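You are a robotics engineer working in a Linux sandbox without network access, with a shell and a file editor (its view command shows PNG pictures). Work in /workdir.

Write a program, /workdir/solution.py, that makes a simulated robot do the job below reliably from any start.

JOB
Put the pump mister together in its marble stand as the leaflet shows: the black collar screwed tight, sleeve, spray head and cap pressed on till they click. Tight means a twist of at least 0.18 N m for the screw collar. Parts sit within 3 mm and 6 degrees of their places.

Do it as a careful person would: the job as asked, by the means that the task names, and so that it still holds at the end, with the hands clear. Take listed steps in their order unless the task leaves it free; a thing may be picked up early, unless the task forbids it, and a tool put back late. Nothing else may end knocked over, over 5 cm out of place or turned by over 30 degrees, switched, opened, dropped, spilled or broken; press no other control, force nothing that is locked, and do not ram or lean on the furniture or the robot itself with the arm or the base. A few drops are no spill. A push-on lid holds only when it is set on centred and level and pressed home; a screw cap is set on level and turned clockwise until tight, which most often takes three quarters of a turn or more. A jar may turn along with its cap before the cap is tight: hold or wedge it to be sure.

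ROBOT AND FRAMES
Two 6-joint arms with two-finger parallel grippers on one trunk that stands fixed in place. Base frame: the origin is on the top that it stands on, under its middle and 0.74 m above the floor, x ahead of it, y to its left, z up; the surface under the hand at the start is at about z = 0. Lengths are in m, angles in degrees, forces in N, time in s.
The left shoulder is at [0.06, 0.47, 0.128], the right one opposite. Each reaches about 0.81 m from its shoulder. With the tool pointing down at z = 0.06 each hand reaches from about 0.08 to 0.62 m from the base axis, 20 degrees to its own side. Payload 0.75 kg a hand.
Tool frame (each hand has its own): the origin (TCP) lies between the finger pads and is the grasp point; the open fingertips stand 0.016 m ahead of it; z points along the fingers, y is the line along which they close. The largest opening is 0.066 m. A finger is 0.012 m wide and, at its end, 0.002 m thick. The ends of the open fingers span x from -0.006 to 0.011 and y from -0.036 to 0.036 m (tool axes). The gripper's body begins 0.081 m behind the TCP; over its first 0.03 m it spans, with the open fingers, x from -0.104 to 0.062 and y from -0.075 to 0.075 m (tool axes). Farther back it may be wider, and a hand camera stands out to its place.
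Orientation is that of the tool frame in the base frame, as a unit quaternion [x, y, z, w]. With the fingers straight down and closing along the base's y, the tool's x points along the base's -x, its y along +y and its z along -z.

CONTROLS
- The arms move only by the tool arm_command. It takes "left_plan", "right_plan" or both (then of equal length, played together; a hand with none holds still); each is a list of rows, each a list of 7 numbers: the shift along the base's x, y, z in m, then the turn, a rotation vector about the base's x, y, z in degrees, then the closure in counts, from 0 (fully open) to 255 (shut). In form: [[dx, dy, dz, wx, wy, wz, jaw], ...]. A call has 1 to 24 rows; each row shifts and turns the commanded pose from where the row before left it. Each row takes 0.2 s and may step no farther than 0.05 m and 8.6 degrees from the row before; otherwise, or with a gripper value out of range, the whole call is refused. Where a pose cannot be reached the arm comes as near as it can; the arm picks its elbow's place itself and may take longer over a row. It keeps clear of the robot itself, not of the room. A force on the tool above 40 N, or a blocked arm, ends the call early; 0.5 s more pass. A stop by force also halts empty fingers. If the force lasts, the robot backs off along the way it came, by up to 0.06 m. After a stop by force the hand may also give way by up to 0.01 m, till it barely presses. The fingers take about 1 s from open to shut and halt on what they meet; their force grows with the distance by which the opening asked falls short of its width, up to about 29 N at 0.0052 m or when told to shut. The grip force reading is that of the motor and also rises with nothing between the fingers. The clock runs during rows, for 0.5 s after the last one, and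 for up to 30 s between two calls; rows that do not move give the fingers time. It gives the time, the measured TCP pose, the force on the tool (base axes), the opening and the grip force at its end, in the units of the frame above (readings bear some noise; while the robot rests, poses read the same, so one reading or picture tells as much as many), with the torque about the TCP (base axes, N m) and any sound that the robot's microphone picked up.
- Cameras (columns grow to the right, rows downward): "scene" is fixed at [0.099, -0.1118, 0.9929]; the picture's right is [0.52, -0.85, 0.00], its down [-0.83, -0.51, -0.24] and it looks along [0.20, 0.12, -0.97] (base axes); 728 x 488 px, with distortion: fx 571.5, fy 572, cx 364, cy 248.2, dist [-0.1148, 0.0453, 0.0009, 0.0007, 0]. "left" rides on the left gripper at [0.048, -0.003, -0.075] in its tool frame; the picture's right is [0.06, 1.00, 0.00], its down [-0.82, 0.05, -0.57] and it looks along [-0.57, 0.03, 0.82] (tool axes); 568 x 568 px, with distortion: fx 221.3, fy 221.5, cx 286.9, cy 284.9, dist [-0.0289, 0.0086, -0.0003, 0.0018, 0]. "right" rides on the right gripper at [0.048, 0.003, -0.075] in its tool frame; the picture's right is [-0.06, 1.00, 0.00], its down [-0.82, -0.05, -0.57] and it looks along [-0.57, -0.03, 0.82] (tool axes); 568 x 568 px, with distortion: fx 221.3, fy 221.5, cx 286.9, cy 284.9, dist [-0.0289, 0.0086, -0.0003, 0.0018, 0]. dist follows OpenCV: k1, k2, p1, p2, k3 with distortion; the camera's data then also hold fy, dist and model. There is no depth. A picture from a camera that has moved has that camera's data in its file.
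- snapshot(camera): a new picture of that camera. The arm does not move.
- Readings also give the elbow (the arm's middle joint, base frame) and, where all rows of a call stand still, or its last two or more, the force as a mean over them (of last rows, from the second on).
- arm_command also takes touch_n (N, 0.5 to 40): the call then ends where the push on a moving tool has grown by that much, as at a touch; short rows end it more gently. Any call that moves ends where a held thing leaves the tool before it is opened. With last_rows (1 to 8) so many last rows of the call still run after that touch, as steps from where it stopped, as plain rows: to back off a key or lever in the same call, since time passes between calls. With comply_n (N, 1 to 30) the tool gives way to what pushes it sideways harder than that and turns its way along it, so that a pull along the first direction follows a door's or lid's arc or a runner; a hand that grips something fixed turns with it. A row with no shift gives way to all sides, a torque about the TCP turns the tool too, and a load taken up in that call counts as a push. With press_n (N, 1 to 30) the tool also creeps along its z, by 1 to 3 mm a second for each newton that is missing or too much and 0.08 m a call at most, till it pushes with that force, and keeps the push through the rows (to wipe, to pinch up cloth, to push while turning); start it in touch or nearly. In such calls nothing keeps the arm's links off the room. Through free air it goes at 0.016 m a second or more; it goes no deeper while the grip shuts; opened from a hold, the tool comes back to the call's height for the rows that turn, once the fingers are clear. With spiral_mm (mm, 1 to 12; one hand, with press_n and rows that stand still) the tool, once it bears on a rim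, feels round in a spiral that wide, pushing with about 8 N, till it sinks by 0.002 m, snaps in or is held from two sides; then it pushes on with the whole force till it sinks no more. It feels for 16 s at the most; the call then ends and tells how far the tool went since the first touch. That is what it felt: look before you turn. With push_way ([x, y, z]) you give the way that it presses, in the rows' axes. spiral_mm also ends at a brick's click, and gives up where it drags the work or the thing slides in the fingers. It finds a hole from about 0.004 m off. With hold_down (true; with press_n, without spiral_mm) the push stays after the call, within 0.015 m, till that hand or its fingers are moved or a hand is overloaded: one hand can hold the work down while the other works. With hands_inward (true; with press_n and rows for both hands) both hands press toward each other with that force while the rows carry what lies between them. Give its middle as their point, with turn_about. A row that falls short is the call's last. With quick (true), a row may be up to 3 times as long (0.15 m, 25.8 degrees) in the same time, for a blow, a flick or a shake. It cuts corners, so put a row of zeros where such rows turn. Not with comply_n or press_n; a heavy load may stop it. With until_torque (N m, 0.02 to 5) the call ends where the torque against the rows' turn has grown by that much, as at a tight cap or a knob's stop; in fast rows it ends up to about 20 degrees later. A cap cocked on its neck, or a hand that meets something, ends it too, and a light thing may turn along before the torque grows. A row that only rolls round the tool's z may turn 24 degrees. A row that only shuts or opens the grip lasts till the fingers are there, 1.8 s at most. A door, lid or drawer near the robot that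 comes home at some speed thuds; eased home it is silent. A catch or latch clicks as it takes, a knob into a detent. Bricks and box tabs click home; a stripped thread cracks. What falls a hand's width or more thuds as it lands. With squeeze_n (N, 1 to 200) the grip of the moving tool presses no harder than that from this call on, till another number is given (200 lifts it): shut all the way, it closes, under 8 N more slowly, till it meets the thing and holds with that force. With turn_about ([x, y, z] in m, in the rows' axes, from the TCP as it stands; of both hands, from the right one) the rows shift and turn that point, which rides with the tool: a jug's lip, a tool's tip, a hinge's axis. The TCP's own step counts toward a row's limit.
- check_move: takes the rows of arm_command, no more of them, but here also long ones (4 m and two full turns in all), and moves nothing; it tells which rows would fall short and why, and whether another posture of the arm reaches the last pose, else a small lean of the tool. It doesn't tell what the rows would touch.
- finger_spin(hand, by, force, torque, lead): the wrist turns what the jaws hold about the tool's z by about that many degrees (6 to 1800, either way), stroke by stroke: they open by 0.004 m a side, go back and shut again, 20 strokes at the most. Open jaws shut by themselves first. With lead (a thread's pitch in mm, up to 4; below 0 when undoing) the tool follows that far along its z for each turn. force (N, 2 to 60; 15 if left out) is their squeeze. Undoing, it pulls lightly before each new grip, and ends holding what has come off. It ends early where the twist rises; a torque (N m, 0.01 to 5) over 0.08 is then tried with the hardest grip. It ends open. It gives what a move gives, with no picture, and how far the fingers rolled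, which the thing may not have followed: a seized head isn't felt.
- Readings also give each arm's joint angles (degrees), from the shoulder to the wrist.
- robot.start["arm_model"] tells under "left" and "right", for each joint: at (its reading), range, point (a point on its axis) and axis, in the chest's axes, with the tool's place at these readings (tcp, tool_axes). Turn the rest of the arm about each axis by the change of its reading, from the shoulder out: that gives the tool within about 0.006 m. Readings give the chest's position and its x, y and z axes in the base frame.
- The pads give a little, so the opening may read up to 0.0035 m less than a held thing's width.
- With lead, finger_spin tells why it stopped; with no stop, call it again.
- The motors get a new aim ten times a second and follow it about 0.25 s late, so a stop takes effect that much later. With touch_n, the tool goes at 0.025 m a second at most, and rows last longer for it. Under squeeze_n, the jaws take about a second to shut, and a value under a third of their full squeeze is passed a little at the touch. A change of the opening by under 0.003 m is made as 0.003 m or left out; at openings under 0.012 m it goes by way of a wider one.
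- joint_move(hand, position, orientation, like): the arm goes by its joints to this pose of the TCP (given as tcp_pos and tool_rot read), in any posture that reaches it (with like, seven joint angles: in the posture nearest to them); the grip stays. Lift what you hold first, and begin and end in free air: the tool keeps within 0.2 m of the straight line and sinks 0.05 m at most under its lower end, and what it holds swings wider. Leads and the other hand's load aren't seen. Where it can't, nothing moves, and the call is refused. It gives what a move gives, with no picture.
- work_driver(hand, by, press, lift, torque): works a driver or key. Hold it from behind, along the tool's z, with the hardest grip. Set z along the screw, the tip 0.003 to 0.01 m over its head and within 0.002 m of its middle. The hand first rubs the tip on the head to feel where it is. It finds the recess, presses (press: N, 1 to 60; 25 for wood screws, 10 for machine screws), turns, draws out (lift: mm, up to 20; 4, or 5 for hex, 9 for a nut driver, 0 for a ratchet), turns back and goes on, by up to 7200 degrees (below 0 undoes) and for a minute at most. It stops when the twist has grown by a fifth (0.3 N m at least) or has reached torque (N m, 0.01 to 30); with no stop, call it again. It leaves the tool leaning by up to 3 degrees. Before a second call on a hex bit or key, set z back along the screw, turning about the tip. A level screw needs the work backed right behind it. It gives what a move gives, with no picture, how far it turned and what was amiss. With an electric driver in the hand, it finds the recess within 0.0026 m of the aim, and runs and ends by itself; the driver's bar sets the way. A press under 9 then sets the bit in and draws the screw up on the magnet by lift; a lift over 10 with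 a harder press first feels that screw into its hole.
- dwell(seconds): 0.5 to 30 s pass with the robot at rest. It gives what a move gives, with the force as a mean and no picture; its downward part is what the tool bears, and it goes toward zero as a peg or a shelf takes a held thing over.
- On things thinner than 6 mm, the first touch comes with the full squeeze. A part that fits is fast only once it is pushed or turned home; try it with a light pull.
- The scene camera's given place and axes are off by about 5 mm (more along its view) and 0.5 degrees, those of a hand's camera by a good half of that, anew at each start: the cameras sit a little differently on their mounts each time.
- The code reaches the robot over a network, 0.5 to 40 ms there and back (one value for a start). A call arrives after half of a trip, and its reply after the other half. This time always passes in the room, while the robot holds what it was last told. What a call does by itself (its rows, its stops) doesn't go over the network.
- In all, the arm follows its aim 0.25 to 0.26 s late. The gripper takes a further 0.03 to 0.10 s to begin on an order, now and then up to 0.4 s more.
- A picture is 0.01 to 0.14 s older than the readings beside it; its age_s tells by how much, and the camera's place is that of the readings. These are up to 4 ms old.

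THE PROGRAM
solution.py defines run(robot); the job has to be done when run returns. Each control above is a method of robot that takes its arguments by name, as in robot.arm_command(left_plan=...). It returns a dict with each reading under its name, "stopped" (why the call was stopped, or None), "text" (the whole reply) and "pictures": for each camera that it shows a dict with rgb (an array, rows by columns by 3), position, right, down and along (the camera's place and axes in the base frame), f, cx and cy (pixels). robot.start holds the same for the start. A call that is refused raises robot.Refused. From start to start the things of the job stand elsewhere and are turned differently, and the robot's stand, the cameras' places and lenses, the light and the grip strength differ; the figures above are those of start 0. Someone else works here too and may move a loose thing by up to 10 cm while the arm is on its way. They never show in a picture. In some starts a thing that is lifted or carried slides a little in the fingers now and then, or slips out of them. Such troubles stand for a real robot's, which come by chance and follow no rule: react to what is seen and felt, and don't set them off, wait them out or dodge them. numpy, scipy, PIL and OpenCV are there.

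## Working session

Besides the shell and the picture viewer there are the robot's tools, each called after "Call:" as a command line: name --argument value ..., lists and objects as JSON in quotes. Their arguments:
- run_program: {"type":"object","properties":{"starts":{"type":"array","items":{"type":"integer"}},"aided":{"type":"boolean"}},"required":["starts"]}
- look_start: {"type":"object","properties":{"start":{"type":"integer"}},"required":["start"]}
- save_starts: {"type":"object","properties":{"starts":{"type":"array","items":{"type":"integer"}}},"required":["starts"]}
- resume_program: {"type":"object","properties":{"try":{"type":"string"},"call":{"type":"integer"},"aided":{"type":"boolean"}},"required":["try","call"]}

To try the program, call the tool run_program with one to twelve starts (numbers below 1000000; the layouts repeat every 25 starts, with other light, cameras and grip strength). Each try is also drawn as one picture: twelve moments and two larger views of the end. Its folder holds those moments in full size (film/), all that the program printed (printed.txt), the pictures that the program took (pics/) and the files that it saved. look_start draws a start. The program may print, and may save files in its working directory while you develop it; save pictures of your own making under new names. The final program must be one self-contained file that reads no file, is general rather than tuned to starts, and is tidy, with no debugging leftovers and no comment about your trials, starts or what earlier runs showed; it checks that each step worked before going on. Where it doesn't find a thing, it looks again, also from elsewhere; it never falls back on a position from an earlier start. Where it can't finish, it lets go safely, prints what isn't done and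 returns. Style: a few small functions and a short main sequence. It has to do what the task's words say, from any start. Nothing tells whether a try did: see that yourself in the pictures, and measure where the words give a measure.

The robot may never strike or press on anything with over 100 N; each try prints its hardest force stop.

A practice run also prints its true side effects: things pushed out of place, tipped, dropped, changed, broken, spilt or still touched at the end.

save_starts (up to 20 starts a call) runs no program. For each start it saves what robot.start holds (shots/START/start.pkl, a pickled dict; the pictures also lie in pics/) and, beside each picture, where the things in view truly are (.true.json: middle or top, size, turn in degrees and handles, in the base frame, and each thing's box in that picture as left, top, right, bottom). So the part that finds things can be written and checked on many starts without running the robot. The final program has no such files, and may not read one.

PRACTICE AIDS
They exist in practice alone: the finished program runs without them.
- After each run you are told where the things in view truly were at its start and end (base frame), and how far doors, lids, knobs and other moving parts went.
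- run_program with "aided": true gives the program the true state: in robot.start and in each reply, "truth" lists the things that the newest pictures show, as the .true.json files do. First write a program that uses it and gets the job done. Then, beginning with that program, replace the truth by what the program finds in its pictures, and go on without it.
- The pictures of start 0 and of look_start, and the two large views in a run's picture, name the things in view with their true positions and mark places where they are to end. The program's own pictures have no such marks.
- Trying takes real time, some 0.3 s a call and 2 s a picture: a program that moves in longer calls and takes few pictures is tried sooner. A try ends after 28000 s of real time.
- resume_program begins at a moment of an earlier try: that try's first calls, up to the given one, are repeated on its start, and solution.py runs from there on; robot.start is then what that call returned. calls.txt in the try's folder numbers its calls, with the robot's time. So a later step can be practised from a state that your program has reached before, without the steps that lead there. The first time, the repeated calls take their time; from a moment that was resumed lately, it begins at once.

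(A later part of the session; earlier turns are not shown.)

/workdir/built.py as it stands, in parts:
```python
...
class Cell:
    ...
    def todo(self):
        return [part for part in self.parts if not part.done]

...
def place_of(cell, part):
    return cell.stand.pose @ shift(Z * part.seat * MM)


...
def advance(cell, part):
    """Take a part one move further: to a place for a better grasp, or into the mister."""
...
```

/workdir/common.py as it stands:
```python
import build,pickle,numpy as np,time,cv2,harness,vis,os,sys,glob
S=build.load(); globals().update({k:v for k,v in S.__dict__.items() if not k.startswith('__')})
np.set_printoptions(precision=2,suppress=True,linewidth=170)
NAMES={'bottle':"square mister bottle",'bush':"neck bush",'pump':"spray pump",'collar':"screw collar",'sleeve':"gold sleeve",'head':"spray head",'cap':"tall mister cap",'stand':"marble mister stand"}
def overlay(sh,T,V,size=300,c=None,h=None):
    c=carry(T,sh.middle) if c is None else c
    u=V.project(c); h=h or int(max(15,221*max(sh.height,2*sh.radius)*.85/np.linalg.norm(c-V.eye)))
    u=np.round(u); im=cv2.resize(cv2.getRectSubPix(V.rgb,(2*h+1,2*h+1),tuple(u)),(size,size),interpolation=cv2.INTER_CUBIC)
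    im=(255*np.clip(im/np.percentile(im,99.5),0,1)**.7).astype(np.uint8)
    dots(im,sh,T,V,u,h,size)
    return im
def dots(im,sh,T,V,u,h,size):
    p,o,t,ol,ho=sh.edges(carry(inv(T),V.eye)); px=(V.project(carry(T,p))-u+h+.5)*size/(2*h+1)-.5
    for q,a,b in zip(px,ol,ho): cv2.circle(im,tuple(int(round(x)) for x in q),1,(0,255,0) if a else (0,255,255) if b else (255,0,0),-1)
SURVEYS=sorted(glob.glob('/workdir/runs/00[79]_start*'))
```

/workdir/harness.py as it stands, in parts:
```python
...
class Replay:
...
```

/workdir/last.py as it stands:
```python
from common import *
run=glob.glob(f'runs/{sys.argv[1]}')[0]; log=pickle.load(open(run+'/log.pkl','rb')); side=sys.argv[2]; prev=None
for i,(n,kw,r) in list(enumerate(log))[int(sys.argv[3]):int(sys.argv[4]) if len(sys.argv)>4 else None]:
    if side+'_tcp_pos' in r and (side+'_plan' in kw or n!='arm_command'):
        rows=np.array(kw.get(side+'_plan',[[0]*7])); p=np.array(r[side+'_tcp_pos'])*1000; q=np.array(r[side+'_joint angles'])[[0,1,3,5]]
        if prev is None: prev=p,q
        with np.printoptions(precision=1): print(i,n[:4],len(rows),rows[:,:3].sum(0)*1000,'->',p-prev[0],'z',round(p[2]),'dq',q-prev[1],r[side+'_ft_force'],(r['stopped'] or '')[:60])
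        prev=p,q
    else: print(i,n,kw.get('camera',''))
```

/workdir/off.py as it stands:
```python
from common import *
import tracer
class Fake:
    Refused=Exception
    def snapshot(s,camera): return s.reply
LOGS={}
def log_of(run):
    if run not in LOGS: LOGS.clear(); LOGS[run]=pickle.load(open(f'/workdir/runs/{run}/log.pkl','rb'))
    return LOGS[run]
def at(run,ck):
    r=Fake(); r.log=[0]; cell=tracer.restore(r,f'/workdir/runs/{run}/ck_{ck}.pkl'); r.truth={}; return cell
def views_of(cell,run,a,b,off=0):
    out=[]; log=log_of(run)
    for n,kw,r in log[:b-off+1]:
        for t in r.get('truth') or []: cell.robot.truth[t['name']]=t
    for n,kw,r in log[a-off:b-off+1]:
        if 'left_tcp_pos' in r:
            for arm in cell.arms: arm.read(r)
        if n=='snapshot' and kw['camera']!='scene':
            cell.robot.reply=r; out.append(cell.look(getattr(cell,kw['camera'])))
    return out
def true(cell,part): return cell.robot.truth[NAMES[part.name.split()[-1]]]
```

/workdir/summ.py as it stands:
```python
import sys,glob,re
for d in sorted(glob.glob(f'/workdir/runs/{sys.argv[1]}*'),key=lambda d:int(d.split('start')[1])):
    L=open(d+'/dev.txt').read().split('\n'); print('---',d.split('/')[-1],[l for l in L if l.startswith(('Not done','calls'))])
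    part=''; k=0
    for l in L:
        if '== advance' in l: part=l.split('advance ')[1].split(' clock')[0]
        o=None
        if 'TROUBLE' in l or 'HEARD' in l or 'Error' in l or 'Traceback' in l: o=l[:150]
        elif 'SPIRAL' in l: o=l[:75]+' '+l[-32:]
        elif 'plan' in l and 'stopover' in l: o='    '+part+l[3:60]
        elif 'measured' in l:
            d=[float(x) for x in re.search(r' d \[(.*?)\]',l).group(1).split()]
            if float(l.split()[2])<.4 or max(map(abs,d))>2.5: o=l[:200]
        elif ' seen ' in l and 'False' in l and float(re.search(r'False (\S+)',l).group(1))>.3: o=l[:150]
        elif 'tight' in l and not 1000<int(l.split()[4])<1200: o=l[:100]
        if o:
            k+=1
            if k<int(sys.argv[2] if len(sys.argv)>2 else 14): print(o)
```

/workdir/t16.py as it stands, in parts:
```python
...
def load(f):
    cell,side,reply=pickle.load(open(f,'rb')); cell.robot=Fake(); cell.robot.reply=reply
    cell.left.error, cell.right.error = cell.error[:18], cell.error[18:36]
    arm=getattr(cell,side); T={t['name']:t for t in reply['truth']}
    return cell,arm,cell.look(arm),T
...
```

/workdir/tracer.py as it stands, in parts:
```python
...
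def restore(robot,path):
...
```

```bash
cd /workdir; sed -i "s/elif 'measured' in l:/elif re.match(r'\\\\d+ measured',l):/; s/elif 'tight' in l and/elif re.match(r'\\\\d+ tight',l) and/" summ.py; python3 summ.py 030 16 | sed -n '/030_start8/,$p'; head -12 runs/030_start8/dev.txt | cut -c1-200 | tail -4; python3 last.py 030_start8 left 37 66
```

```text
--- 030_start8 ['calls 276 real 490']
54 TROUBLE the bottle does not sit in the hand as it should | last fit 0.16 choose 0.37
59 TROUBLE the left arm was stopped in row 3 (left hand): the force on the tool passed its limit at 47 N (the readings are from after the stop); the c
63 TROUBLE the left arm was stopped in row 3 (left hand): the force on the tool passed its limit at 45 N (the readings are from after the stop); the c
67 TROUBLE the left arm was stopped in row 5 (left hand): the force on the tool passed its limit at 40 N (the readings are from after the stop); the c
71 TROUBLE the left arm was stopped in row 5 (left hand): the force on the tool passed its limit at 40 N (the readings are from after the stop); the c
76 TROUBLE the left arm was stopped in row 4 (left hand): the force on the tool passed its limit at 40 N (the readings are from after the stop); the c
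82 TROUBLE the left arm was stopped in row 3 (left hand): the force on the tool passed its limit at 40 N (the readings are from after the stop); the c
87 TROUBLE the left arm was stopped in row 3 (left hand): the force on the tool passed its limit at 40 N (the readings are from after the stop); the c
92 TROUBLE the left arm was stopped in row 4 (left hand): the force on the tool passed its limit at 40 N (the readings are from after the stop); the c
97 TROUBLE the left arm was stopped in row 4 (left hand): the force on the tool passed its limit at 40 N (the readings are from after the stop); the c
103 TROUBLE the left arm was stopped in row 3 (left hand): the force on the tool passed its limit at 40 N (the readings are from after the stop); the 
109 TROUBLE the left arm was stopped in row 2 (left hand): the force on the tool passed its limit at 40 N (the readings are from after the stop); the 
115 TROUBLE the left arm was stopped in row 2 (left hand): the force on the tool passed its limit at 40 N (the readings are from after the stop); the 
121 TROUBLE something is in the way where the bottle was to be put down | last fit 0.16 choose 0.37
127 TROUBLE something is in the way where the bottle was to be put down | last fit 0.16 choose 0.37
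--- 030_start9 ['Not done: nothing', 'calls 676 real 1072']
67 SPIRAL 3 bottle off [-0.4   0.7   0.64] lean [-0.39 -0.18] F -0.6 gap 43 com [[-0.0005, 0.0002, -0.0201]]
117 measured 0.39 anchor 0.71 [-0.11  0.25  0.06] d [ 1.35 -2.97  0.01] [-1.57 -0.85  0.06] pump off [ 1.88 -2.44 89.66] lean [-0.74  1.18] F 3.9 gap 4.8 | T [342, -61, 180] foot 128 tilt 0
    collar plan right pitch 90 stopover [ 363.6  -245.48   26.3 ] u
    collar plan right pitch -37 stopover [ 374.21 -256.08   12.  ] 
177 TROUBLE the collar is no longer where it was | last fit 0.29 choose 0.72
    collar plan right pitch -37 stopover [ 374.21 -256.08   12.  ] 
282 SPIRAL 3 collar off [ 0.91  0.27 27.35] lean [-0.63 -1.15] F 11.6 gap 2 2 None [[0.0, -0.0005, -0.0008]]
300 SPIRAL 5 collar off [-0.41 -4.86 27.61] lean [-1.06 -1.64] F 6.4 gap 28 ne [[-0.0009, -0.0061, -0.0008]]
319 SPIRAL 7 collar off [ 0.61 -6.67 27.68] lean [-0.07 -0.9 ] F 12.6 gap 2 one [[0.0003, -0.0071, -0.0006]]
321 TROUBLE the collar does not go into its place | last fit 0.38 choose 0.41
    collar plan right pitch -120 stopover [ 389.21 -256.08   26.3 ]
389 TROUBLE the collar is no longer where it was | last fit 0.35 choose 0.35
    collar plan right pitch -120 stopover [ 389.21 -256.08   26.3 ]
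    collar plan right pitch -45 stopover [ 374.21 -256.08   12.  ] 
--- 030_start10 ['Not done: spray head, cap', 'calls 633 real 938']
112 measured 0.34 anchor 0.71 [-0.27  0.97  0.08] d [ 2.11 -1.8   0.14] [-0.83 -0.56 -0.08] pump off [ 3.37 -3.16 89.88] lean [-0.54  0.36] F 5.4 gap 4.8 | T [342, -62, 181] foot 129 tilt 1
284 TROUBLE the spray head did not click | last fit 0.31 choose 0.80
336 seen spray head False 0.44 anchor 0.59 [-0.84 -0.95 -2.09] | T [336, -62, 148] foot 135 tilt 50
336 TROUBLE the spray head is not to be seen | last fit 0.02 choose 0.02
385 seen spray head False 0.44 anchor 0.59 [ 0.07 -0.53 -2.14] | T [336, -62, 148] foot 135 tilt 50
385 TROUBLE the spray head is not to be seen | last fit 0.14 choose 0.14
434 seen spray head False 0.34 anchor 0.59 [-0.63 -0.47 -2.65] | T [336, -62, 148] foot 135 tilt 50
434 TROUBLE the spray head is not to be seen | last fit 0.14 choose 0.15
483 seen spray head False 0.40 anchor 0.59 [-0.26 -1.09 -2.17] | T [336, -62, 148] foot 135 tilt 50
483 TROUBLE the spray head is not to be seen | last fit 0.14 choose 0.21
532 seen spray head False 0.46 anchor 0.59 [ 0.12 -0.65 -2.05] | T [336, -62, 148] foot 135 tilt 50
532 TROUBLE the spray head is not to be seen | last fit 0.25 choose 0.25
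581 seen spray head False 0.40 anchor 0.59 [-0.1  -0.68 -2.31] | T [336, -62, 148] foot 135 tilt 50
581 TROUBLE the spray head is not to be seen | last fit 0.42 choose 0.42
630 seen spray head False 0.43 anchor 0.59 [ 0.08 -0.57 -2.15] | T [336, -62, 148] foot 135 tilt 50
--- 030_start11 ['Not done: nothing', 'calls 552 real 819']
78 TROUBLE the fingers did not close on the neck bush | last fit 0.83 choose 0.65
    collar plan right pitch 53 stopover [232.92   1.67  12.  ] up 1
    spray head plan left pitch -135 stopover [227.26  -3.98  19.2 ] up 
    spray head plan left pitch 53 stopover [232.92   1.67  12.  ] up 1
393 TROUBLE the fingers met something on their way to the spray head | last fit 0.61 choose 0.67
    spray head plan left pitch 53 stopover [232.92   1.67  12.  ] up 1
--- 030_start12 ['Not done: nothing', 'calls 390 real 600']
62 SPIRAL 3 bottle off [1.84 0.32 0.03] lean [-3.21  0.35] F -0.7 gap 42.9  omm [[-0.0017, 0.0012, -0.0201]]
118 measured 0.33 anchor 0.69 [ 0.77 -0.87  0.11] d [ 0.56 -2.65  0.1 ] [-0.84 -0.69 -0.16] pump off [ 1.4  -0.49 88.07] lean [-0.37  0.12] F 4.2 gap 4.7 | T [342, -60, 179] foot 127 tilt 0
158 TROUBLE the collar is no longer where it was | last fit 0.00 choose 0.69
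36 == advance bottle clock 29.0
    plan left pitch 53 goal
47 grasp share 0.52 moved [1.59 1.23 0.05] hold err [0.11 0.   1.37] gap 43.0 grip 32.3
54 TROUBLE the bottle does not sit in the hand as it should | last fit 0.16 choose 0.37
37 arm_command 
38 arm_ 3 [0. 0. 0.] -> [0. 0. 0.] z 229 dq [0. 0. 0. 0.] [-0.7, -0.7, -1.3] 
39 arm_ 24 [  84.3  -81.1 -120.2] -> [  83.9  -79.8 -118. ] z 111 dq [-25.3  21.7  13.8 -36.8] [1.2, -0.2, 3.2] 
40 arm_ 10 [ 48.   17.9 -41.6] -> [ 47.6  17.3 -41. ] z 70 dq [ -8.    6.8   4.7 -12.7] [0.8, 0.6, 3.3] 
41 snapshot left
42 arm_ 9 [  0.6  -1.4 -23. ] -> [  2.5  -1.8 -22.2] z 48 dq [ 0.5  4.2  1.  -3.5] [-0.2, 0.0, 3.3] 
43 arm_ 9 [  0.3   1.1 -10.1] -> [ -0.8  -0.1 -10.6] z 37 dq [ 0.1  2.   0.7 -1.2] [1.2, 0.3, 3.6] 
44 arm_ 7 [ 0.7  0.4 -6.2] -> [ 0.9  0.3 -5.8] z 31 dq [-0.3  1.2  0.2 -0.5] [0.5, -0.1, 3.0] 
45 arm_ 5 [ 0.2  0.1 -3.1] -> [ 0.8 -0.4 -3.6] z 28 dq [ 0.   0.8  0.2 -0.6] [1.5, 0.3, 3.5] 
46 arm_ 4 [-0.4  0.1 -2. ] -> [-0.3  0.7 -2. ] z 26 dq [-0.1  0.3  0.2 -0.2] [0.4, 0.7, 3.3] 
47 arm_ 3 [0. 0. 0.] -> [ 0.4  0.2 -0.2] z 26 dq [-0.1  0.1  0.1 -0.1] [3.3, -0.4, 3.3] 
48 arm_ 18 [ 6.1 -1.5 57.7] -> [ 0.4 -0.3 48.1] z 74 dq [ 0.2 -8.7 -3.2  6.1] [-0.6, -0.9, -4.8] 
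49 arm_ 24 [  85.6 -166.4   93.2] -> [  88.5 -166.5   94.6] z 168 dq [ 36.5  27.4 -62.9  30.4] [-4.8, 7.3, -2.6] 
50 arm_ 15 [ -41.1 -146.9  -42.4] -> [ -40.6 -147.   -40.4] z 128 dq [ 20.2  22.6 -17.9   0.6] [-0.3, -1.9, 1.8] 
51 arm_ 4 [ -0.5  -1.3 -10.5] -> [  0.3  -1.6 -10.9] z 117 dq [ 0.   1.1  0.1 -0.6] [-1.1, 1.3, 2.6] 
52 arm_ 2 [-0. -0. -2.] -> [ 0.3 -0.3 -1. ] z 116 dq [ 0.   0.1  0.  -0.2] [-0.3, -0.8, 2.3] 
53 arm_ 2 [-0.2  0.2 -2. ] -> [-0.2  0.4 -3. ] z 113 dq [ 0.   0.1  0.4 -0.2] [-1.1, 0.4, 2.1] 
54 snapshot left
55 arm_ 5 [-0.   0.1  8. ] -> [ 0.1  0.  -0.2] z 113 dq [0. 0. 0. 0.] [-0.2, -0.2, 1.1] stopped in row 3 (left hand): the force on the tool changed 
56 arm_ 8 [-0.5 -0.5 28.4] -> [ 0.3  0.9 11.7] z 124 dq [ 0.  -0.1 -1.9  2. ] [0.1, -1.3, -5.5] 
57 arm_ 24 [-123.3   62.3   25.6] -> [-122.1   61.8   48.4] z 173 dq [  4.5   5.  -25.5  47. ] [-2.9, 15.2, -3.8] 
58 arm_ 6 [  2.6   3.5 -98.5] -> [  2.    1.7 -72. ] z 101 dq [  0.3  -2.8  19.3 -15.1] [-3.0, 10.5, 23.6] 
59 arm_ 8 [  0.8   0.5 -51.8] -> [ 0.4  0.1 -0.4] z 100 dq [ 0.2 -0.3  0.7 -0.6] [-0.9, 3.0, 0.0] stopped in row 3 (left hand): the force on the tool passed i
60 arm_ 6 [-0.1  0.3  8. ] -> [0.  0.1 0.1] z 101 dq [0.  0.  0.  0.1] [-1.2, 7.9, -1.7] stopped in row 3 (left hand): the force on the tool changed 
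61 arm_ 7 [ 0.  -0.8 27.5] -> [ 0.   0.2 15.2] z 116 dq [ 0.   0.  -2.9  2.9] [0.7, 0.4, -4.4] 
62 arm_ 4 [  0.1   1.7 -59.7] -> [ -0.5  -0.7 -15.6] z 100 dq [ 0.1 -0.6  3.9 -4. ] [-2.4, -1.4, 31.3] 
63 arm_ 8 [  0.9   0.7 -51.1] -> [ 0.3  1.1 -6.1] z 94 dq [-0.1  0.3  0.7 -0.6] [-1.2, 6.6, -2.8] stopped in row 3 (left hand): the force on the tool passed i
64 arm_ 6 [-0.1  0.3  8. ] -> [ 0.1 -0.2  4.5] z 99 dq [ 0.   0.  -0.8  0.9] [0.9, -3.8, 0.7] stopped in row 6 (left hand): the force on the tool changed 
65 arm_ 7 [ 0.  -0.8 27.5] -> [-1.2 -2.1 15.5] z 114 dq [ 0.1 -0.2 -2.7  2.3] [0.7, -4.3, -4.0] 
```

```bash
cd /workdir; head -9 runs/030_start8/dev.txt | cut -c1-120; grep -A12 'advance spray head' runs/030_start10/dev.txt | head -9 | cut -c1-220;  python3 last.py 030_start10 right 268 288 | cut -c1-120; python3 - <<'EOF'
import cv2,numpy as np,glob
fs=['030_start8/v054_t']+[f[14:-4] for f in sorted(glob.glob('/workdir/runs/030_start10/v2[67]*_m.png'))]+['030_start10/v336_s']
print(fs)
ims=[cv2.imread(f'/workdir/runs/{f}.png')[:,:1200] for f in fs]
cv2.imwrite('/workdir/v/a.png',np.hstack(ims))
EOF
```

```text
36 found, tour 1 stand [342.34 -64.05] -0.7
     bottle [310. 242.  22.] 90 | T [303, 250, 22] foot 0 tilt 90
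     neck bush [481. -77.  22.] 0 | T [480, -71, 20] foot 12 tilt 0
     pump [429.  60.  91.] 0 | T [425, 65, 70] foot 18 tilt 0
     collar [ 248. -248.   27.] 0 | T [248, -245, 27] foot 12 tilt 0
     sleeve [438. -28.  29.] 0 | T [434, -23, 30] foot 12 tilt 0
     spray head [309.  56.  20.] 0 | T [305, 59, 20] foot 12 tilt 0
     cap [ 379. -239.   40.] 0 | T [380, -235, 41] foot 12 tilt 0
36 == advance bottle clock 29.0
252 == advance spray head clock 396.6
    plan right pitch 0 goal
263 grasp share 0.80 moved [-1.44 -0.45  0.  ] hold err [-0.37  0.   -1.39] gap 13.6 grip 31.0
268 measured 0.80 anchor 0.59 [ 1.06  0.52 -0.01] d [-0.44  0.17 -2.22] [-4.37  2.57  0.  ] spray head off [-2.19  1.09 14.07] lean [2.96 4.85] F 3.3 gap 13.6 | T [338, -59, 159] foot 151 tilt 1
271 lowered spray head off [-1.9   0.75  5.64] lean [0.53 0.6 ] F 9.4 gap 13.6 steps 3 free max 0
284 TROUBLE the spray head did not click | last fit 0.31 choose 0.80
Looking again, because the spray head did not click.
336 seen spray head False 0.44 anchor 0.59 [-0.84 -0.95 -2.09] | T [336, -62, 148] foot 135 tilt 50
336 found, tour 2 stand [344.7  -62.44] -0.6
268 snapshot right
269 arm_ 11 [ 0.9 -1.8 -3.4] -> [0. 0. 0.] z 164 dq [0. 0. 0. 0.] [6.1, 10.0, 4.5] 
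270 arm_ 8 [ 0.9 -1.  -3.4] -> [-0.3 -0.5  0. ] z 164 dq [ 0.  -2.   3.2 -3.4] [3.4, 7.5, 6.8] 
271 arm_ 5 [ 1.  -0.8 -3.5] -> [-0.4 -0.4 -0.2] z 164 dq [-0.1 -1.1  1.9 -2. ] [2.5, 6.6, 9.4] 
272 arm_ 2 [ 0.  0. -3.] -> [-0.1 -0.1 -0.1] z 164 dq [ 0.  -0.3  0.5 -0.5] [2.8, 5.4, 11.4] 
273 arm_ 2 [ 0.1  0.1 -3. ] -> [0.3 0.2 0.1] z 164 dq [ 0.  -0.1  0.1 -0.3] [1.3, 3.3, 13.5] 
274 arm_ 2 [-0.2 -0.1 -3. ] -> [ 0.  -0.1 -0.1] z 164 dq [ 0.  -0.2  0.5 -0.5] [1.0, 4.0, 15.2] 
275 arm_ 2 [-1.2  0.6 -3. ] -> [0. 0. 0.] z 164 dq [ 0.  -0.1  0.1 -0.1] [-1.3, -0.6, 14.2] 
276 arm_ 2 [-0.2 -0.1 -3. ] -> [ 0.  -0.1 -0.1] z 164 dq [0. 0. 0. 0.] [-4.3, -3.4, 14.3] 
277 arm_ 2 [-0.2 -0.1 -3. ] -> [-0.2  0.  -0.1] z 164 dq [ 0.   0.1 -0.1  0.1] [-6.5, -6.6, 15.0] 
278 arm_ 2 [ 0.6 -0.6 -3. ] -> [0.1 0.1 0. ] z 164 dq [0. 0. 0. 0.] [-3.2, -1.2, 21.4] 
279 arm_ 2 [-0.2 -0.1 -3. ] -> [-0.1  0.  -0.1] z 164 dq [0. 0. 0. 0.] [-2.4, -1.1, 22.4] 
280 arm_ 2 [-0.1 -0.2 -3. ] -> [ 0.2  0.5 -0.5] z 163 dq [ 0.   0.   0.1 -0.2] [-6.4, -7.0, 21.6] 
281 arm_ 2 [-0.3 -0.5 -3. ] -> [ 0.3  0.3 -0.5] z 162 dq [ 0.   0.   0.1 -0.3] [-0.8, -1.0, 27.2] 
282 arm_ 2 [-0.5 -0.8 -2.9] -> [ 0.  -0.1 -0.9] z 162 dq [-0.1  0.1  0.   0.1] [-6.8, -9.4, 22.8] 
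283 arm_ 2 [-1.1 -0.2 -2.9] -> [ 0.   0.1 -2.4] z 159 dq [ 0.   0.1  0.4 -0.4] [0.4, 2.7, 28.2] 
284 arm_ 2 [-0.4 -0.8 -2.9] -> [ 0.  -1.7 -6.2] z 153 dq [ 0.   0.3  0.7 -0.4] [-3.7, -5.2, 21.1] 
285 arm_ 5 [0.2 0.2 8. ] -> [ 0.1  0.2 -0.3] z 153 dq [ 0.   0.1 -0.1  0.1] [1.4, 2.5, 3.3] stopped in row 3 (right hand
286 arm_ 3 [0. 0. 0.] -> [ 0.1  0.1 -0.3] z 152 dq [ 0.   0.   0.1 -0.2] [4.3, 6.0, 2.1] 
287 arm_ 8 [ 0.1  0.2 33.2] -> [ 0.2  0.5 31. ] z 183 dq [ 0.  -0.1 -6.   6. ] [-2.1, -3.2, -3.3] 
['030_start8/v054_t', '030_start10/v268_m', '030_start10/v336_s']
```

View /workdir/v/a.png

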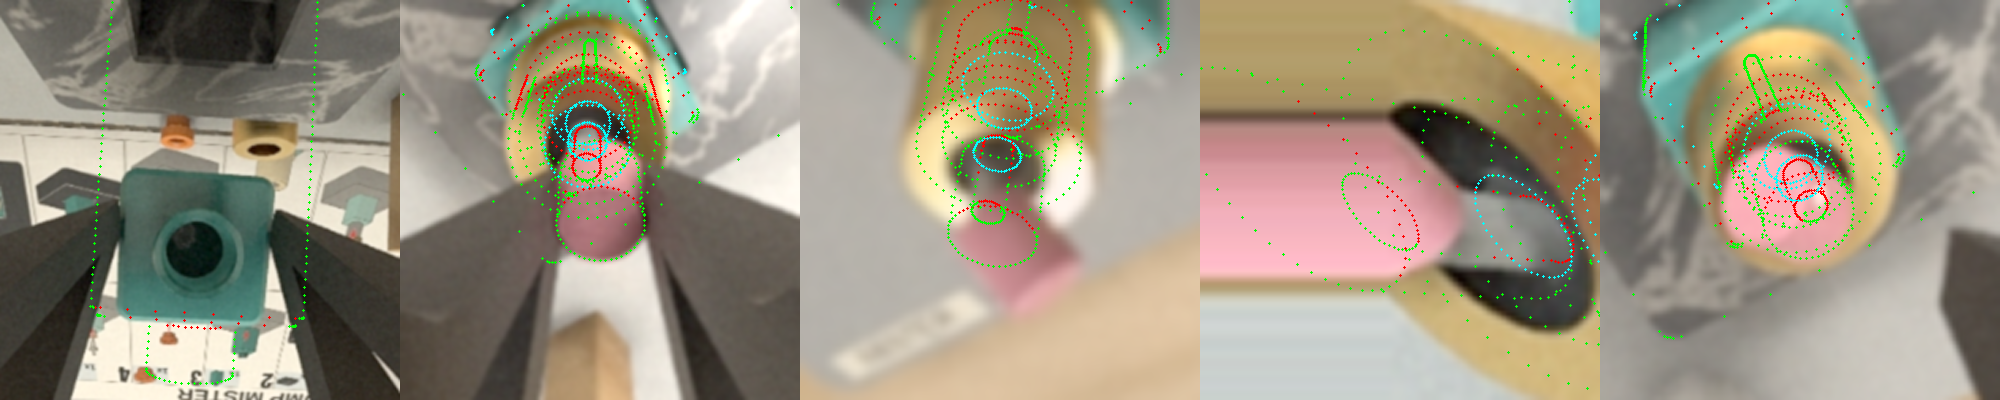

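```bash
cd /workdir; cp -r src old/src_030; python3 - <<'EOF'
import pickle
log=pickle.load(open('runs/030_start8/log.pkl','rb'))
for i in range(46,58):
    r=log[i][2]; t=[t for t in r.get('truth') or [] if 'bottle' in t['name']]
    print(i,log[i][0],r.get('left_tcp_pos'),r.get('left_finger_gap'),t and (t[0]['centre'],t[0]['tilt'],t[0]['yaw']))
EOF
cat > trace.py <<'EOF'
from off import *
tr=[]; out={}
sd=S.Arm.step_down
def spy(arm,*a):
    sd(arm,*a)
    if arm.load and ON[0]: p=arm.load; tr.append((*((p.pose-place_of(cell,p))[:3,3]/MM),arm.push,arm.clicked))
S.Arm.step_down=spy; ON=[0]
mh=S.measure_hold
def spy2(cell,arm):
    r=cell.robot; i=r.i+1
    for a in cell.arms: a.reply={k:v for k,v in a.reply.items() if k!='pictures'}
    pickle.dump((cell,arm.side,r.all[i][2]),open(f'/workdir/ms/{RUN}_{i}.pkl','wb')); ON[0]=0; mh(cell,arm); ON[0]=1
    p=arm.load; tr.append((*((p.pose-place_of(cell,p))[:3,3]/MM),arm.push,2))
S.measure_hold=spy2
for RUN in sys.argv[1:]:
    r=harness.Replay(f'/workdir/runs/{RUN}')
    for ck in [int(l.split()[0]) for l in open(f'/workdir/runs/{RUN}/dev.txt') if '== advance' in l][:14]:
        r.i=ck; cell=tracer.restore(r,f'/workdir/runs/{RUN}/ck_{ck}.pkl'); p=cell.todo()[0]; tr=[]; ON[0]=0
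        try: S.advance(cell,p)
        except (S.Trouble,harness.Done) as e: pass
        if tr: out[RUN,ck,p.name]=np.array(tr,float)
pickle.dump(out,open('traces.pkl','wb'))
EOF
python3 trace.py 030_start{1,2,4,6,7,8,9,10,11,12}; python3 - <<'EOF'
import pickle,numpy as np
T=pickle.load(open('/workdir/traces.pkl','rb'))
for (run,ck,name),t in T.items():
    if name=='spray head': print(run[4:],' '.join(f'({np.hypot(x,y):.1f},{z:.1f},{f:.0f}{"*" if c==1 else ""})' for x,y,z,f,c in t[:17]))
EOF
```

```text
46 arm_command [0.3011, 0.2675, 0.0258] 0.06 ([0.303, 0.25, 0.022], 90, 98.0)
47 arm_command [0.3015, 0.2677, 0.0256] 0.043 ([0.304, 0.25, 0.022], 90, 98.0)
48 arm_command [0.3019, 0.2674, 0.0737] 0.043 ([0.305, 0.248, 0.073], 91, 136.0)
49 arm_command [0.3904, 0.1009, 0.1683] 0.043 ([0.411, 0.096, 0.142], 44, -144.0)
50 arm_command [0.3498, -0.0461, 0.1279] 0.043 ([0.377, -0.06, 0.122], 80, 179.0)
51 arm_command [0.3501, -0.0477, 0.117] 0.043 ([0.377, -0.062, 0.11], 80, 177.0)
52 arm_command [0.3504, -0.048, 0.116] 0.043 ([0.377, -0.062, 0.109], 80, 178.0)
53 arm_command [0.3502, -0.0476, 0.113] 0.043 ([0.377, -0.062, 0.106], 80, 177.0)
54 snapshot None None ([0.377, -0.062, 0.106], 80, 177.0)
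55 arm_command [0.3503, -0.0476, 0.1128] 0.043 ([0.377, -0.062, 0.106], 80, 178.0)
56 arm_command [0.3506, -0.0467, 0.1245] 0.043 ([0.378, -0.06, 0.118], 81, 171.0)
57 arm_command [0.2285, 0.0151, 0.1729] 0.0428 ([0.229, 0.014, 0.131], 16, 47.0)
start1 (3.3,17.9,3) (2.9,17.2,4) (1.6,14.0,3) (0.6,12.1,1) (0.2,11.7,2) (0.2,8.3,2) (0.6,8.2,5) (0.2,6.3,10) (0.6,5.4,7) (0.4,2.2,7) (0.7,0.3,5*) (0.7,-0.1,8*)
start2 (2.1,18.3,4) (1.1,14.3,4) (0.8,13.8,4) (0.8,10.0,2) (0.3,6.8,5) (0.4,6.4,5) (0.1,5.8,8) (0.1,4.8,9) (0.0,3.6,12) (0.0,3.5,10) (0.5,-0.5,9*)
start4 (1.5,17.5,3) (1.1,17.3,2) (0.8,17.5,-1) (1.0,16.0,-0) (0.8,14.9,2) (0.9,12.1,3) (0.2,7.4,6) (0.7,6.0,9) (0.9,3.3,8) (1.0,0.8,11*)
start6 (0.7,18.4,2) (0.4,15.5,5) (0.5,11.8,2) (0.4,10.6,3) (1.0,9.0,5) (0.6,7.7,6) (0.9,7.5,1) (0.7,7.5,4) (0.5,7.4,5) (0.7,6.9,9) (1.7,2.2,5*) (1.7,2.1,1*) (1.5,1.1,4*) (1.6,0.9,7*) (2.3,0.8,14*)
start7 (0.7,14.8,3) (0.6,11.7,2) (0.7,8.6,2) (0.5,6.3,1) (0.3,5.1,4) (0.5,4.5,6) (0.4,4.3,6) (0.3,2.8,10) (0.4,2.1,10) (0.6,1.8,9) (0.3,-1.5,10*)
start9 (0.9,18.1,4) (0.5,14.2,3) (0.1,12.5,3) (0.3,11.8,1) (0.1,9.7,3) (0.2,7.5,5) (0.2,7.3,0) (0.2,6.5,6) (0.4,5.4,9) (0.6,3.7,12) (0.3,-0.4,11*)
start10 (2.4,14.1,3) (2.0,5.8,4) (1.9,5.8,7) (2.0,5.6,9) (2.1,5.6,11) (1.9,5.7,14) (1.9,5.6,15) (1.8,5.6,14) (1.7,5.5,14) (1.9,5.4,15) (1.9,5.4,21) (2.0,5.3,22) (2.2,4.8,22) (2.3,4.3,27) (2.2,3.4,23) (2.3,1.0,28) (1.5,-5.3,21)
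start11 (0.8,18.1,2) (1.6,16.4,-1) (0.8,16.5,2) (0.3,13.6,2) (0.3,13.4,1) (0.5,11.6,-1) (0.4,8.5,4) (0.4,7.1,6) (0.8,6.2,11) (0.8,4.4,12) (0.8,1.1,6*)
start12 (1.5,17.1,2) (1.5,16.6,2) (1.1,14.9,3) (1.8,11.1,4) (1.9,9.5,6) (1.8,9.5,3) (1.1,8.7,4) (0.5,5.6,8) (0.2,5.0,3) (0.4,5.0,10) (0.4,1.3,7*)
```

```bash
cd /workdir; ls; wc -l src/*.py; cat src/a_base.py src/b_arm.py
```

```text
__pycache__
build.py
built.py
colours.pkl
common.py
dev.py
dump.py
ed.py
efit.py
exp.py
harness.py
kin.py
last.py
mont.py
ms
off.py
old
pics
poses.pkl
runs
shots
solution.py
src
start0
summ.py
t1.py
t10.py
t11.py
t12.py
t13.py
t14.py
t15.py
t16.py
t17.py
t18.py
t19.py
t2.py
t3.py
t4.py
t5.py
t6.py
t7.py
t8.py
t9.py
tab.py
trace.py
tracer.py
traces.pkl
v
vis.py
   80 src/a_base.py
  190 src/b_arm.py
  108 src/c_view.py
  245 src/d_cell.py
   68 src/e_shape.py
  310 src/f_parts.py
  171 src/g_plan.py
  202 src/h_work.py
 1374 total
"""Puts the pump mister together in its marble stand.

The arms' readings are several degrees off, so the program first calibrates both arms
and all cameras against the work board. Each part is then found by its colour, measured
by its edges, picked up, measured again in the hand, set in its place and checked.
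Lengths are in metres and angles in radians unless a name says otherwise.
"""
from dataclasses import dataclass

import cv2
import numpy as np
from numpy.linalg import inv, norm
from scipy.ndimage import gaussian_filter, gaussian_filter1d
from scipy.spatial import KDTree
from scipy.spatial.transform import Rotation

MM = 0.001
DEG = np.pi / 180
X, Y, Z = np.eye(3)


class Trouble(Exception):
    """A step did not work; the text says why."""


# ---------------------------------------------------------------- poses (4 x 4)

def pose(rotation, position=(0, 0, 0)):
    result = np.zeros(np.broadcast_shapes(np.shape(rotation)[:-2], np.shape(position)[:-1]) + (4, 4))
    result[..., :3, :3], result[..., :3, 3], result[..., 3, 3] = rotation, position, 1
    return result


def shift(position):
    return pose(np.eye(3), position)


def turn(axis, angle):
    """Rotation about an axis through the origin; an array of angles gives a stack."""
    angle = np.asarray(angle, float)
    vectors = angle.reshape(-1, 1) * axis
    return pose(Rotation.from_rotvec(vectors).as_matrix().reshape(angle.shape + (3, 3)))


def nudge(twist):
    """Pose for a small shift and rotation vector."""
    return pose(Rotation.from_rotvec(twist[3:]).as_matrix(), twist[:3])


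def difference(goal, start):
    """Shift and rotation vector, in base axes, that lead from one pose to another."""
    rotation = Rotation.from_matrix(goal[:3, :3] @ start[:3, :3].T)
    return np.r_[goal[:3, 3] - start[:3, 3], rotation.as_rotvec()]


def adjoint(frame):
    """Turns a twist in the frame's own axes into a twist about the base origin."""
    rotation, result = frame[:3, :3], np.zeros((6, 6))
    result[:3, :3] = result[3:, 3:] = rotation
    result[:3, 3:] = np.cross(frame[:3, 3], rotation.T).T
    return result


def carry(frame, points):
    """Points given in a frame, or in each of a stack of frames, as seen from outside it."""
    origin = frame[:3, 3] if frame.ndim == 2 else frame[:, None, :3, 3]
    return points @ np.swapaxes(frame[..., :3, :3], -1, -2) + origin


def unit(vectors):
    return vectors / (norm(vectors, axis=-1, keepdims=True) + 1e-12)


def heading(vector):
    return np.arctan2(vector[1], vector[0])


def leaning(position, azimuth, tilt, roll=0.0):
    """Tool pose that points down, leans toward an azimuth and is rolled about itself."""
    return shift(position) @ turn(Z, azimuth) @ turn(Y, np.pi - tilt) @ turn(Z, roll)


# ---------------------------------------------------------------- arms

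JOINT_LOW = np.array([-150, -70, 24, -110, 14, -168]) * DEG
JOINT_HIGH = np.array([150, 66, 165, 110, 120, 168]) * DEG
JOINT_FRICTION = np.array([0.1, 0.64, 0.48, 0.15, 0.16, 0.17]) * DEG
JOINT_SAG = np.array([0, -2.0, -1.3, -3.5, -3.5, 0]) * DEG   # per metre of lever
MAX_GAP = 0.066
TOUCH = 8.0         # upward force, N, beyond what the joints' friction feigns


def jaw_for(gap):
    return round(float(np.interp(gap, (0, 0.0099, 0.05, MAX_GAP), (255, 220, 60, 0))))


class Arm:
    """One arm: its kinematics, its calibration and its friction-aware motion."""

    def __init__(self, robot, side):
        self.robot, self.side = robot, side
        model = robot.start["arm_model"][side]
        shoulder, elbow, wrist = np.array(model["point"])[[1, 3, 5]]
        upper = elbow - shoulder
        self.shoulder = shoulder + robot.start["chest position"]
        self.links = norm(upper), norm(wrist - elbow), norm(model["tcp"] - wrist)
        self.crank = np.arccos(upper[2] / norm(upper)) - model["at"][1] * DEG
        self.error = np.zeros(18)           # joint zeros, base place, camera mount
        self.jaw = self.slip = 0
        self.load = self.hold = None        # the part in the hand and its pose in the tool frame
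        self.clicked = False
        self.read(robot.start)
        self.mount = inv(self.chain(self.q)[0]) @ camera_pose(robot.start["pictures"][side])
        self.command = self.q + self.sag(self.q)    # best estimate of the motors' aim

    def chain(self, q):
        """Nominal tool pose and the joints' twists for these joint angles."""
        upper, fore, hand = self.links
        crank = upper * np.array([np.sin(self.crank), 0, np.cos(self.crank)])
        frame, twists = shift(self.shoulder), []
        for axis, angle, link in zip((Z, Y, Y, Z, Y, Z), q,
                                     (0 * Z, crank, fore * Z, 0 * Z, 0 * Z, hand * Z)):
            twists.append(adjoint(frame)[:, 3:] @ axis)
            frame = frame @ turn(axis, angle) @ shift(link)
        return frame, np.array(twists).T

    def unchain(self, tool):
        """Joint angles for nominal tool poses; out of reach, the arm comes out straight."""
        upper, fore, hand = self.links
        x, y, z = np.moveaxis(tool[..., :3, 3] - hand * tool[..., :3, 2] - self.shoulder, -1, 0)
        span, slope = np.sqrt(x * x + y * y + z * z), np.arctan2(np.hypot(x, y), z)
        rise = np.arccos(np.clip((upper ** 2 + span ** 2 - fore ** 2) / (2 * upper * span), -1, 1))
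        fall = np.arccos(np.clip((fore ** 2 + span ** 2 - upper ** 2) / (2 * fore * span), -1, 1))
        waist, lift = np.arctan2(y, x), slope - rise - self.crank
        m = turn(Y, -slope - fall) @ turn(Z, -waist) @ tool
        return np.stack([waist, lift, slope + fall - lift, np.arctan2(m[..., 1, 2], m[..., 0, 2]),
                         np.arccos(np.clip(m[..., 2, 2], -1, 1)),
                         np.arctan2(m[..., 2, 1], -m[..., 2, 0])], -1)

    def base(self):
        return shift(self.shoulder) @ nudge(self.error[6:12]) @ shift(-self.shoulder)

    def tool(self, q=None):
        """True tool pose, now or at the given joint readings."""
        return self.base() @ self.chain((self.q if q is None else q) + self.error[:6])[0]

    def joints(self, tool):
        """Joint readings at which the tool truly has this pose."""
        return self.unchain(inv(self.base()) @ tool) - self.error[:6]

    def slack(self, tools):
        """How far the joints stay inside their working range; negative if out of reach."""
        q = self.joints(tools)
        return np.minimum(q - JOINT_LOW, JOINT_HIGH - q).min(-1)

    def jacobian(self, q, point=None):
        tool, twists = self.chain(q)
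        return adjoint(shift(-(tool[:3, 3] if point is None else point))) @ twists

    def sag(self, q):
        """Extra command that the hand's weight calls for."""
        middle = carry(self.chain(q)[0], np.array([-0.02, 0, -0.1]))
        return -JOINT_SAG * self.jacobian(q, middle)[2]

    def read(self, reply):
        self.reply = reply
        rotation = Rotation.from_quat(reply[self.side + "_tool_rot"]).as_matrix()
        self.q = self.unchain(pose(rotation, reply[self.side + "_tcp_pos"]))
        self.gap = reply[self.side + "_finger_gap"]
        self.push, self.twist = reply[self.side + "_ft_force"][2], reply[self.side + "_ft_torque"][2]
        self.clicked |= "snap" in reply.get("heard", "")
        if self.load:
            self.load.pose = self.tool() @ self.hold

    def rows(self, command, pace):
        """Rows that take the commanded pose along a straight line to a new command."""
        start, end = self.chain(self.command)[0], self.chain(command)[0]
        line = end[:3, 3] - start[:3, 3]
        swing = np.abs(command - self.command).sum()
        count = int(max(norm(line) / pace, swing / (pace / 0.045 * 14 * DEG))) + 1
        while True:
            path = [self.chain(q)[0] for q in np.linspace(self.command, command, count + 1)]
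            turns = [difference(b, a)[3:] / DEG for a, b in zip(path, path[1:])]
            if max(map(norm, turns)) < 8.4:
                self.command = command
                return [[*line / count, *w, self.jaw] for w in turns]
            count += 1

    def play(self, rows, **options):
        """Play rows; returns False if a stop that the options ask for ends them early."""
        for first in range(0, len(rows), 24):
            plan = np.array(rows[first:first + 24], float).tolist()
            self.read(self.robot.arm_command(**{self.side + "_plan": plan}, **options))
            stop = self.reply["stopped"]
            if stop:
                self.command = self.q + self.sag(self.q)
            if self.load and self.gap < 0.4 * self.load.width:
                lost, self.load = self.load, None
                raise Trouble(f"the {lost.name} slipped out of the fingers")
            if stop and not options:
                raise Trouble(f"the {self.side} arm was {stop}")
            if stop:
                return False
        return True

    def rest(self, count=1):
        return [[0, 0, 0, 0, 0, 0, self.jaw]] * count

    def lead(self, q, start):
        """The command that brings the joints from one reading to another."""
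        return q + self.sag(q) + JOINT_FRICTION * np.clip((q - start) / (0.04 * DEG), -1, 1)

    def learn(self, before):
        """Update the estimate of the command from where the joints came to rest in free air."""
        free = self.q + self.sag(self.q)
        possible = np.clip(self.command, free - 1.3 * JOINT_FRICTION, free + 1.3 * JOINT_FRICTION)
        moved = np.abs(self.q - before) > 0.15 * DEG
        self.command = possible + 0.6 * moved * (self.lead(self.q, before) - possible)
        self.slip = self.command[0] - self.q[0]

    def move(self, *tools, pace=0.045, settle=2):
        """Move through true tool poses in free air."""
        rows, q = [], self.q
        for tool in tools:
            before, q = q, self.joints(tool)
            rows += self.rows(self.lead(q, before), pace)
        self.play(rows + self.rest(settle))
        self.learn(before)

    def step_down(self, tool, point, drop):
        """One step down that steers a point of the hand over its place at this tool pose."""
        miss = difference(tool @ shift(point), self.tool() @ shift(point))
        miss = np.r_[0.7 * np.clip(miss[:2], -3 * MM, 3 * MM), -drop, 0.4 * miss[3:]]
        step = np.linalg.solve(self.jacobian(self.q, carry(self.chain(self.q)[0], point)), miss)
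        if abs(step[0]) > 0.015 * DEG:      # take up the play of the waist's friction
            step[0] += np.sign(step[0]) * max(JOINT_FRICTION[0] - np.sign(step[0]) * self.slip, 0)
        before = self.q[0]
        self.play(self.rows(self.command + step, 0.004) + self.rest())
        self.slip = np.clip(self.slip + step[0] - self.q[0] + before, -JOINT_FRICTION[0], JOINT_FRICTION[0])

    def sink(self, tool, point, height, stride=10 * MM):
        """Come down step by step to a height over a tool pose; returns False at a touch."""
        for _ in range(50):
            level = carry(self.tool(), point)[2]
            way = level - carry(tool, point)[2] - height
            if way < 0.6 * MM:
                return True
            drop = np.clip(0.5 * way, min(way, 2 * MM), stride)
            self.step_down(tool, point, drop)
            if self.push > TOUCH and level - carry(self.tool(), point)[2] < drop / 2:
                break
        return False

    def relax(self):
        """End a push: the stop at the first change of force sets the aim back to the tool."""
        rise = np.linalg.solve(self.jacobian(self.q), np.r_[8 * MM * Z, 0, 0, 0])
        self.play(self.rows(self.command + rise, 2 * MM), touch_n=1)

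    def rise(self, height):
        """Go straight up."""
        start = self.tool()
        self.move(*(shift(Z * h) @ start for h in np.linspace(0, height, 6)[1:]), pace=0.012)

    def roll(self, angle, **options):
        return self.play(self.rows(self.command + np.r_[0, 0, 0, 0, 0, angle], 0.045), **options)

    def grip(self, gap):
        """Open or shut the fingers to this gap and wait for them."""
        self.jaw = jaw_for(gap)
        self.play(self.rest(3))
```

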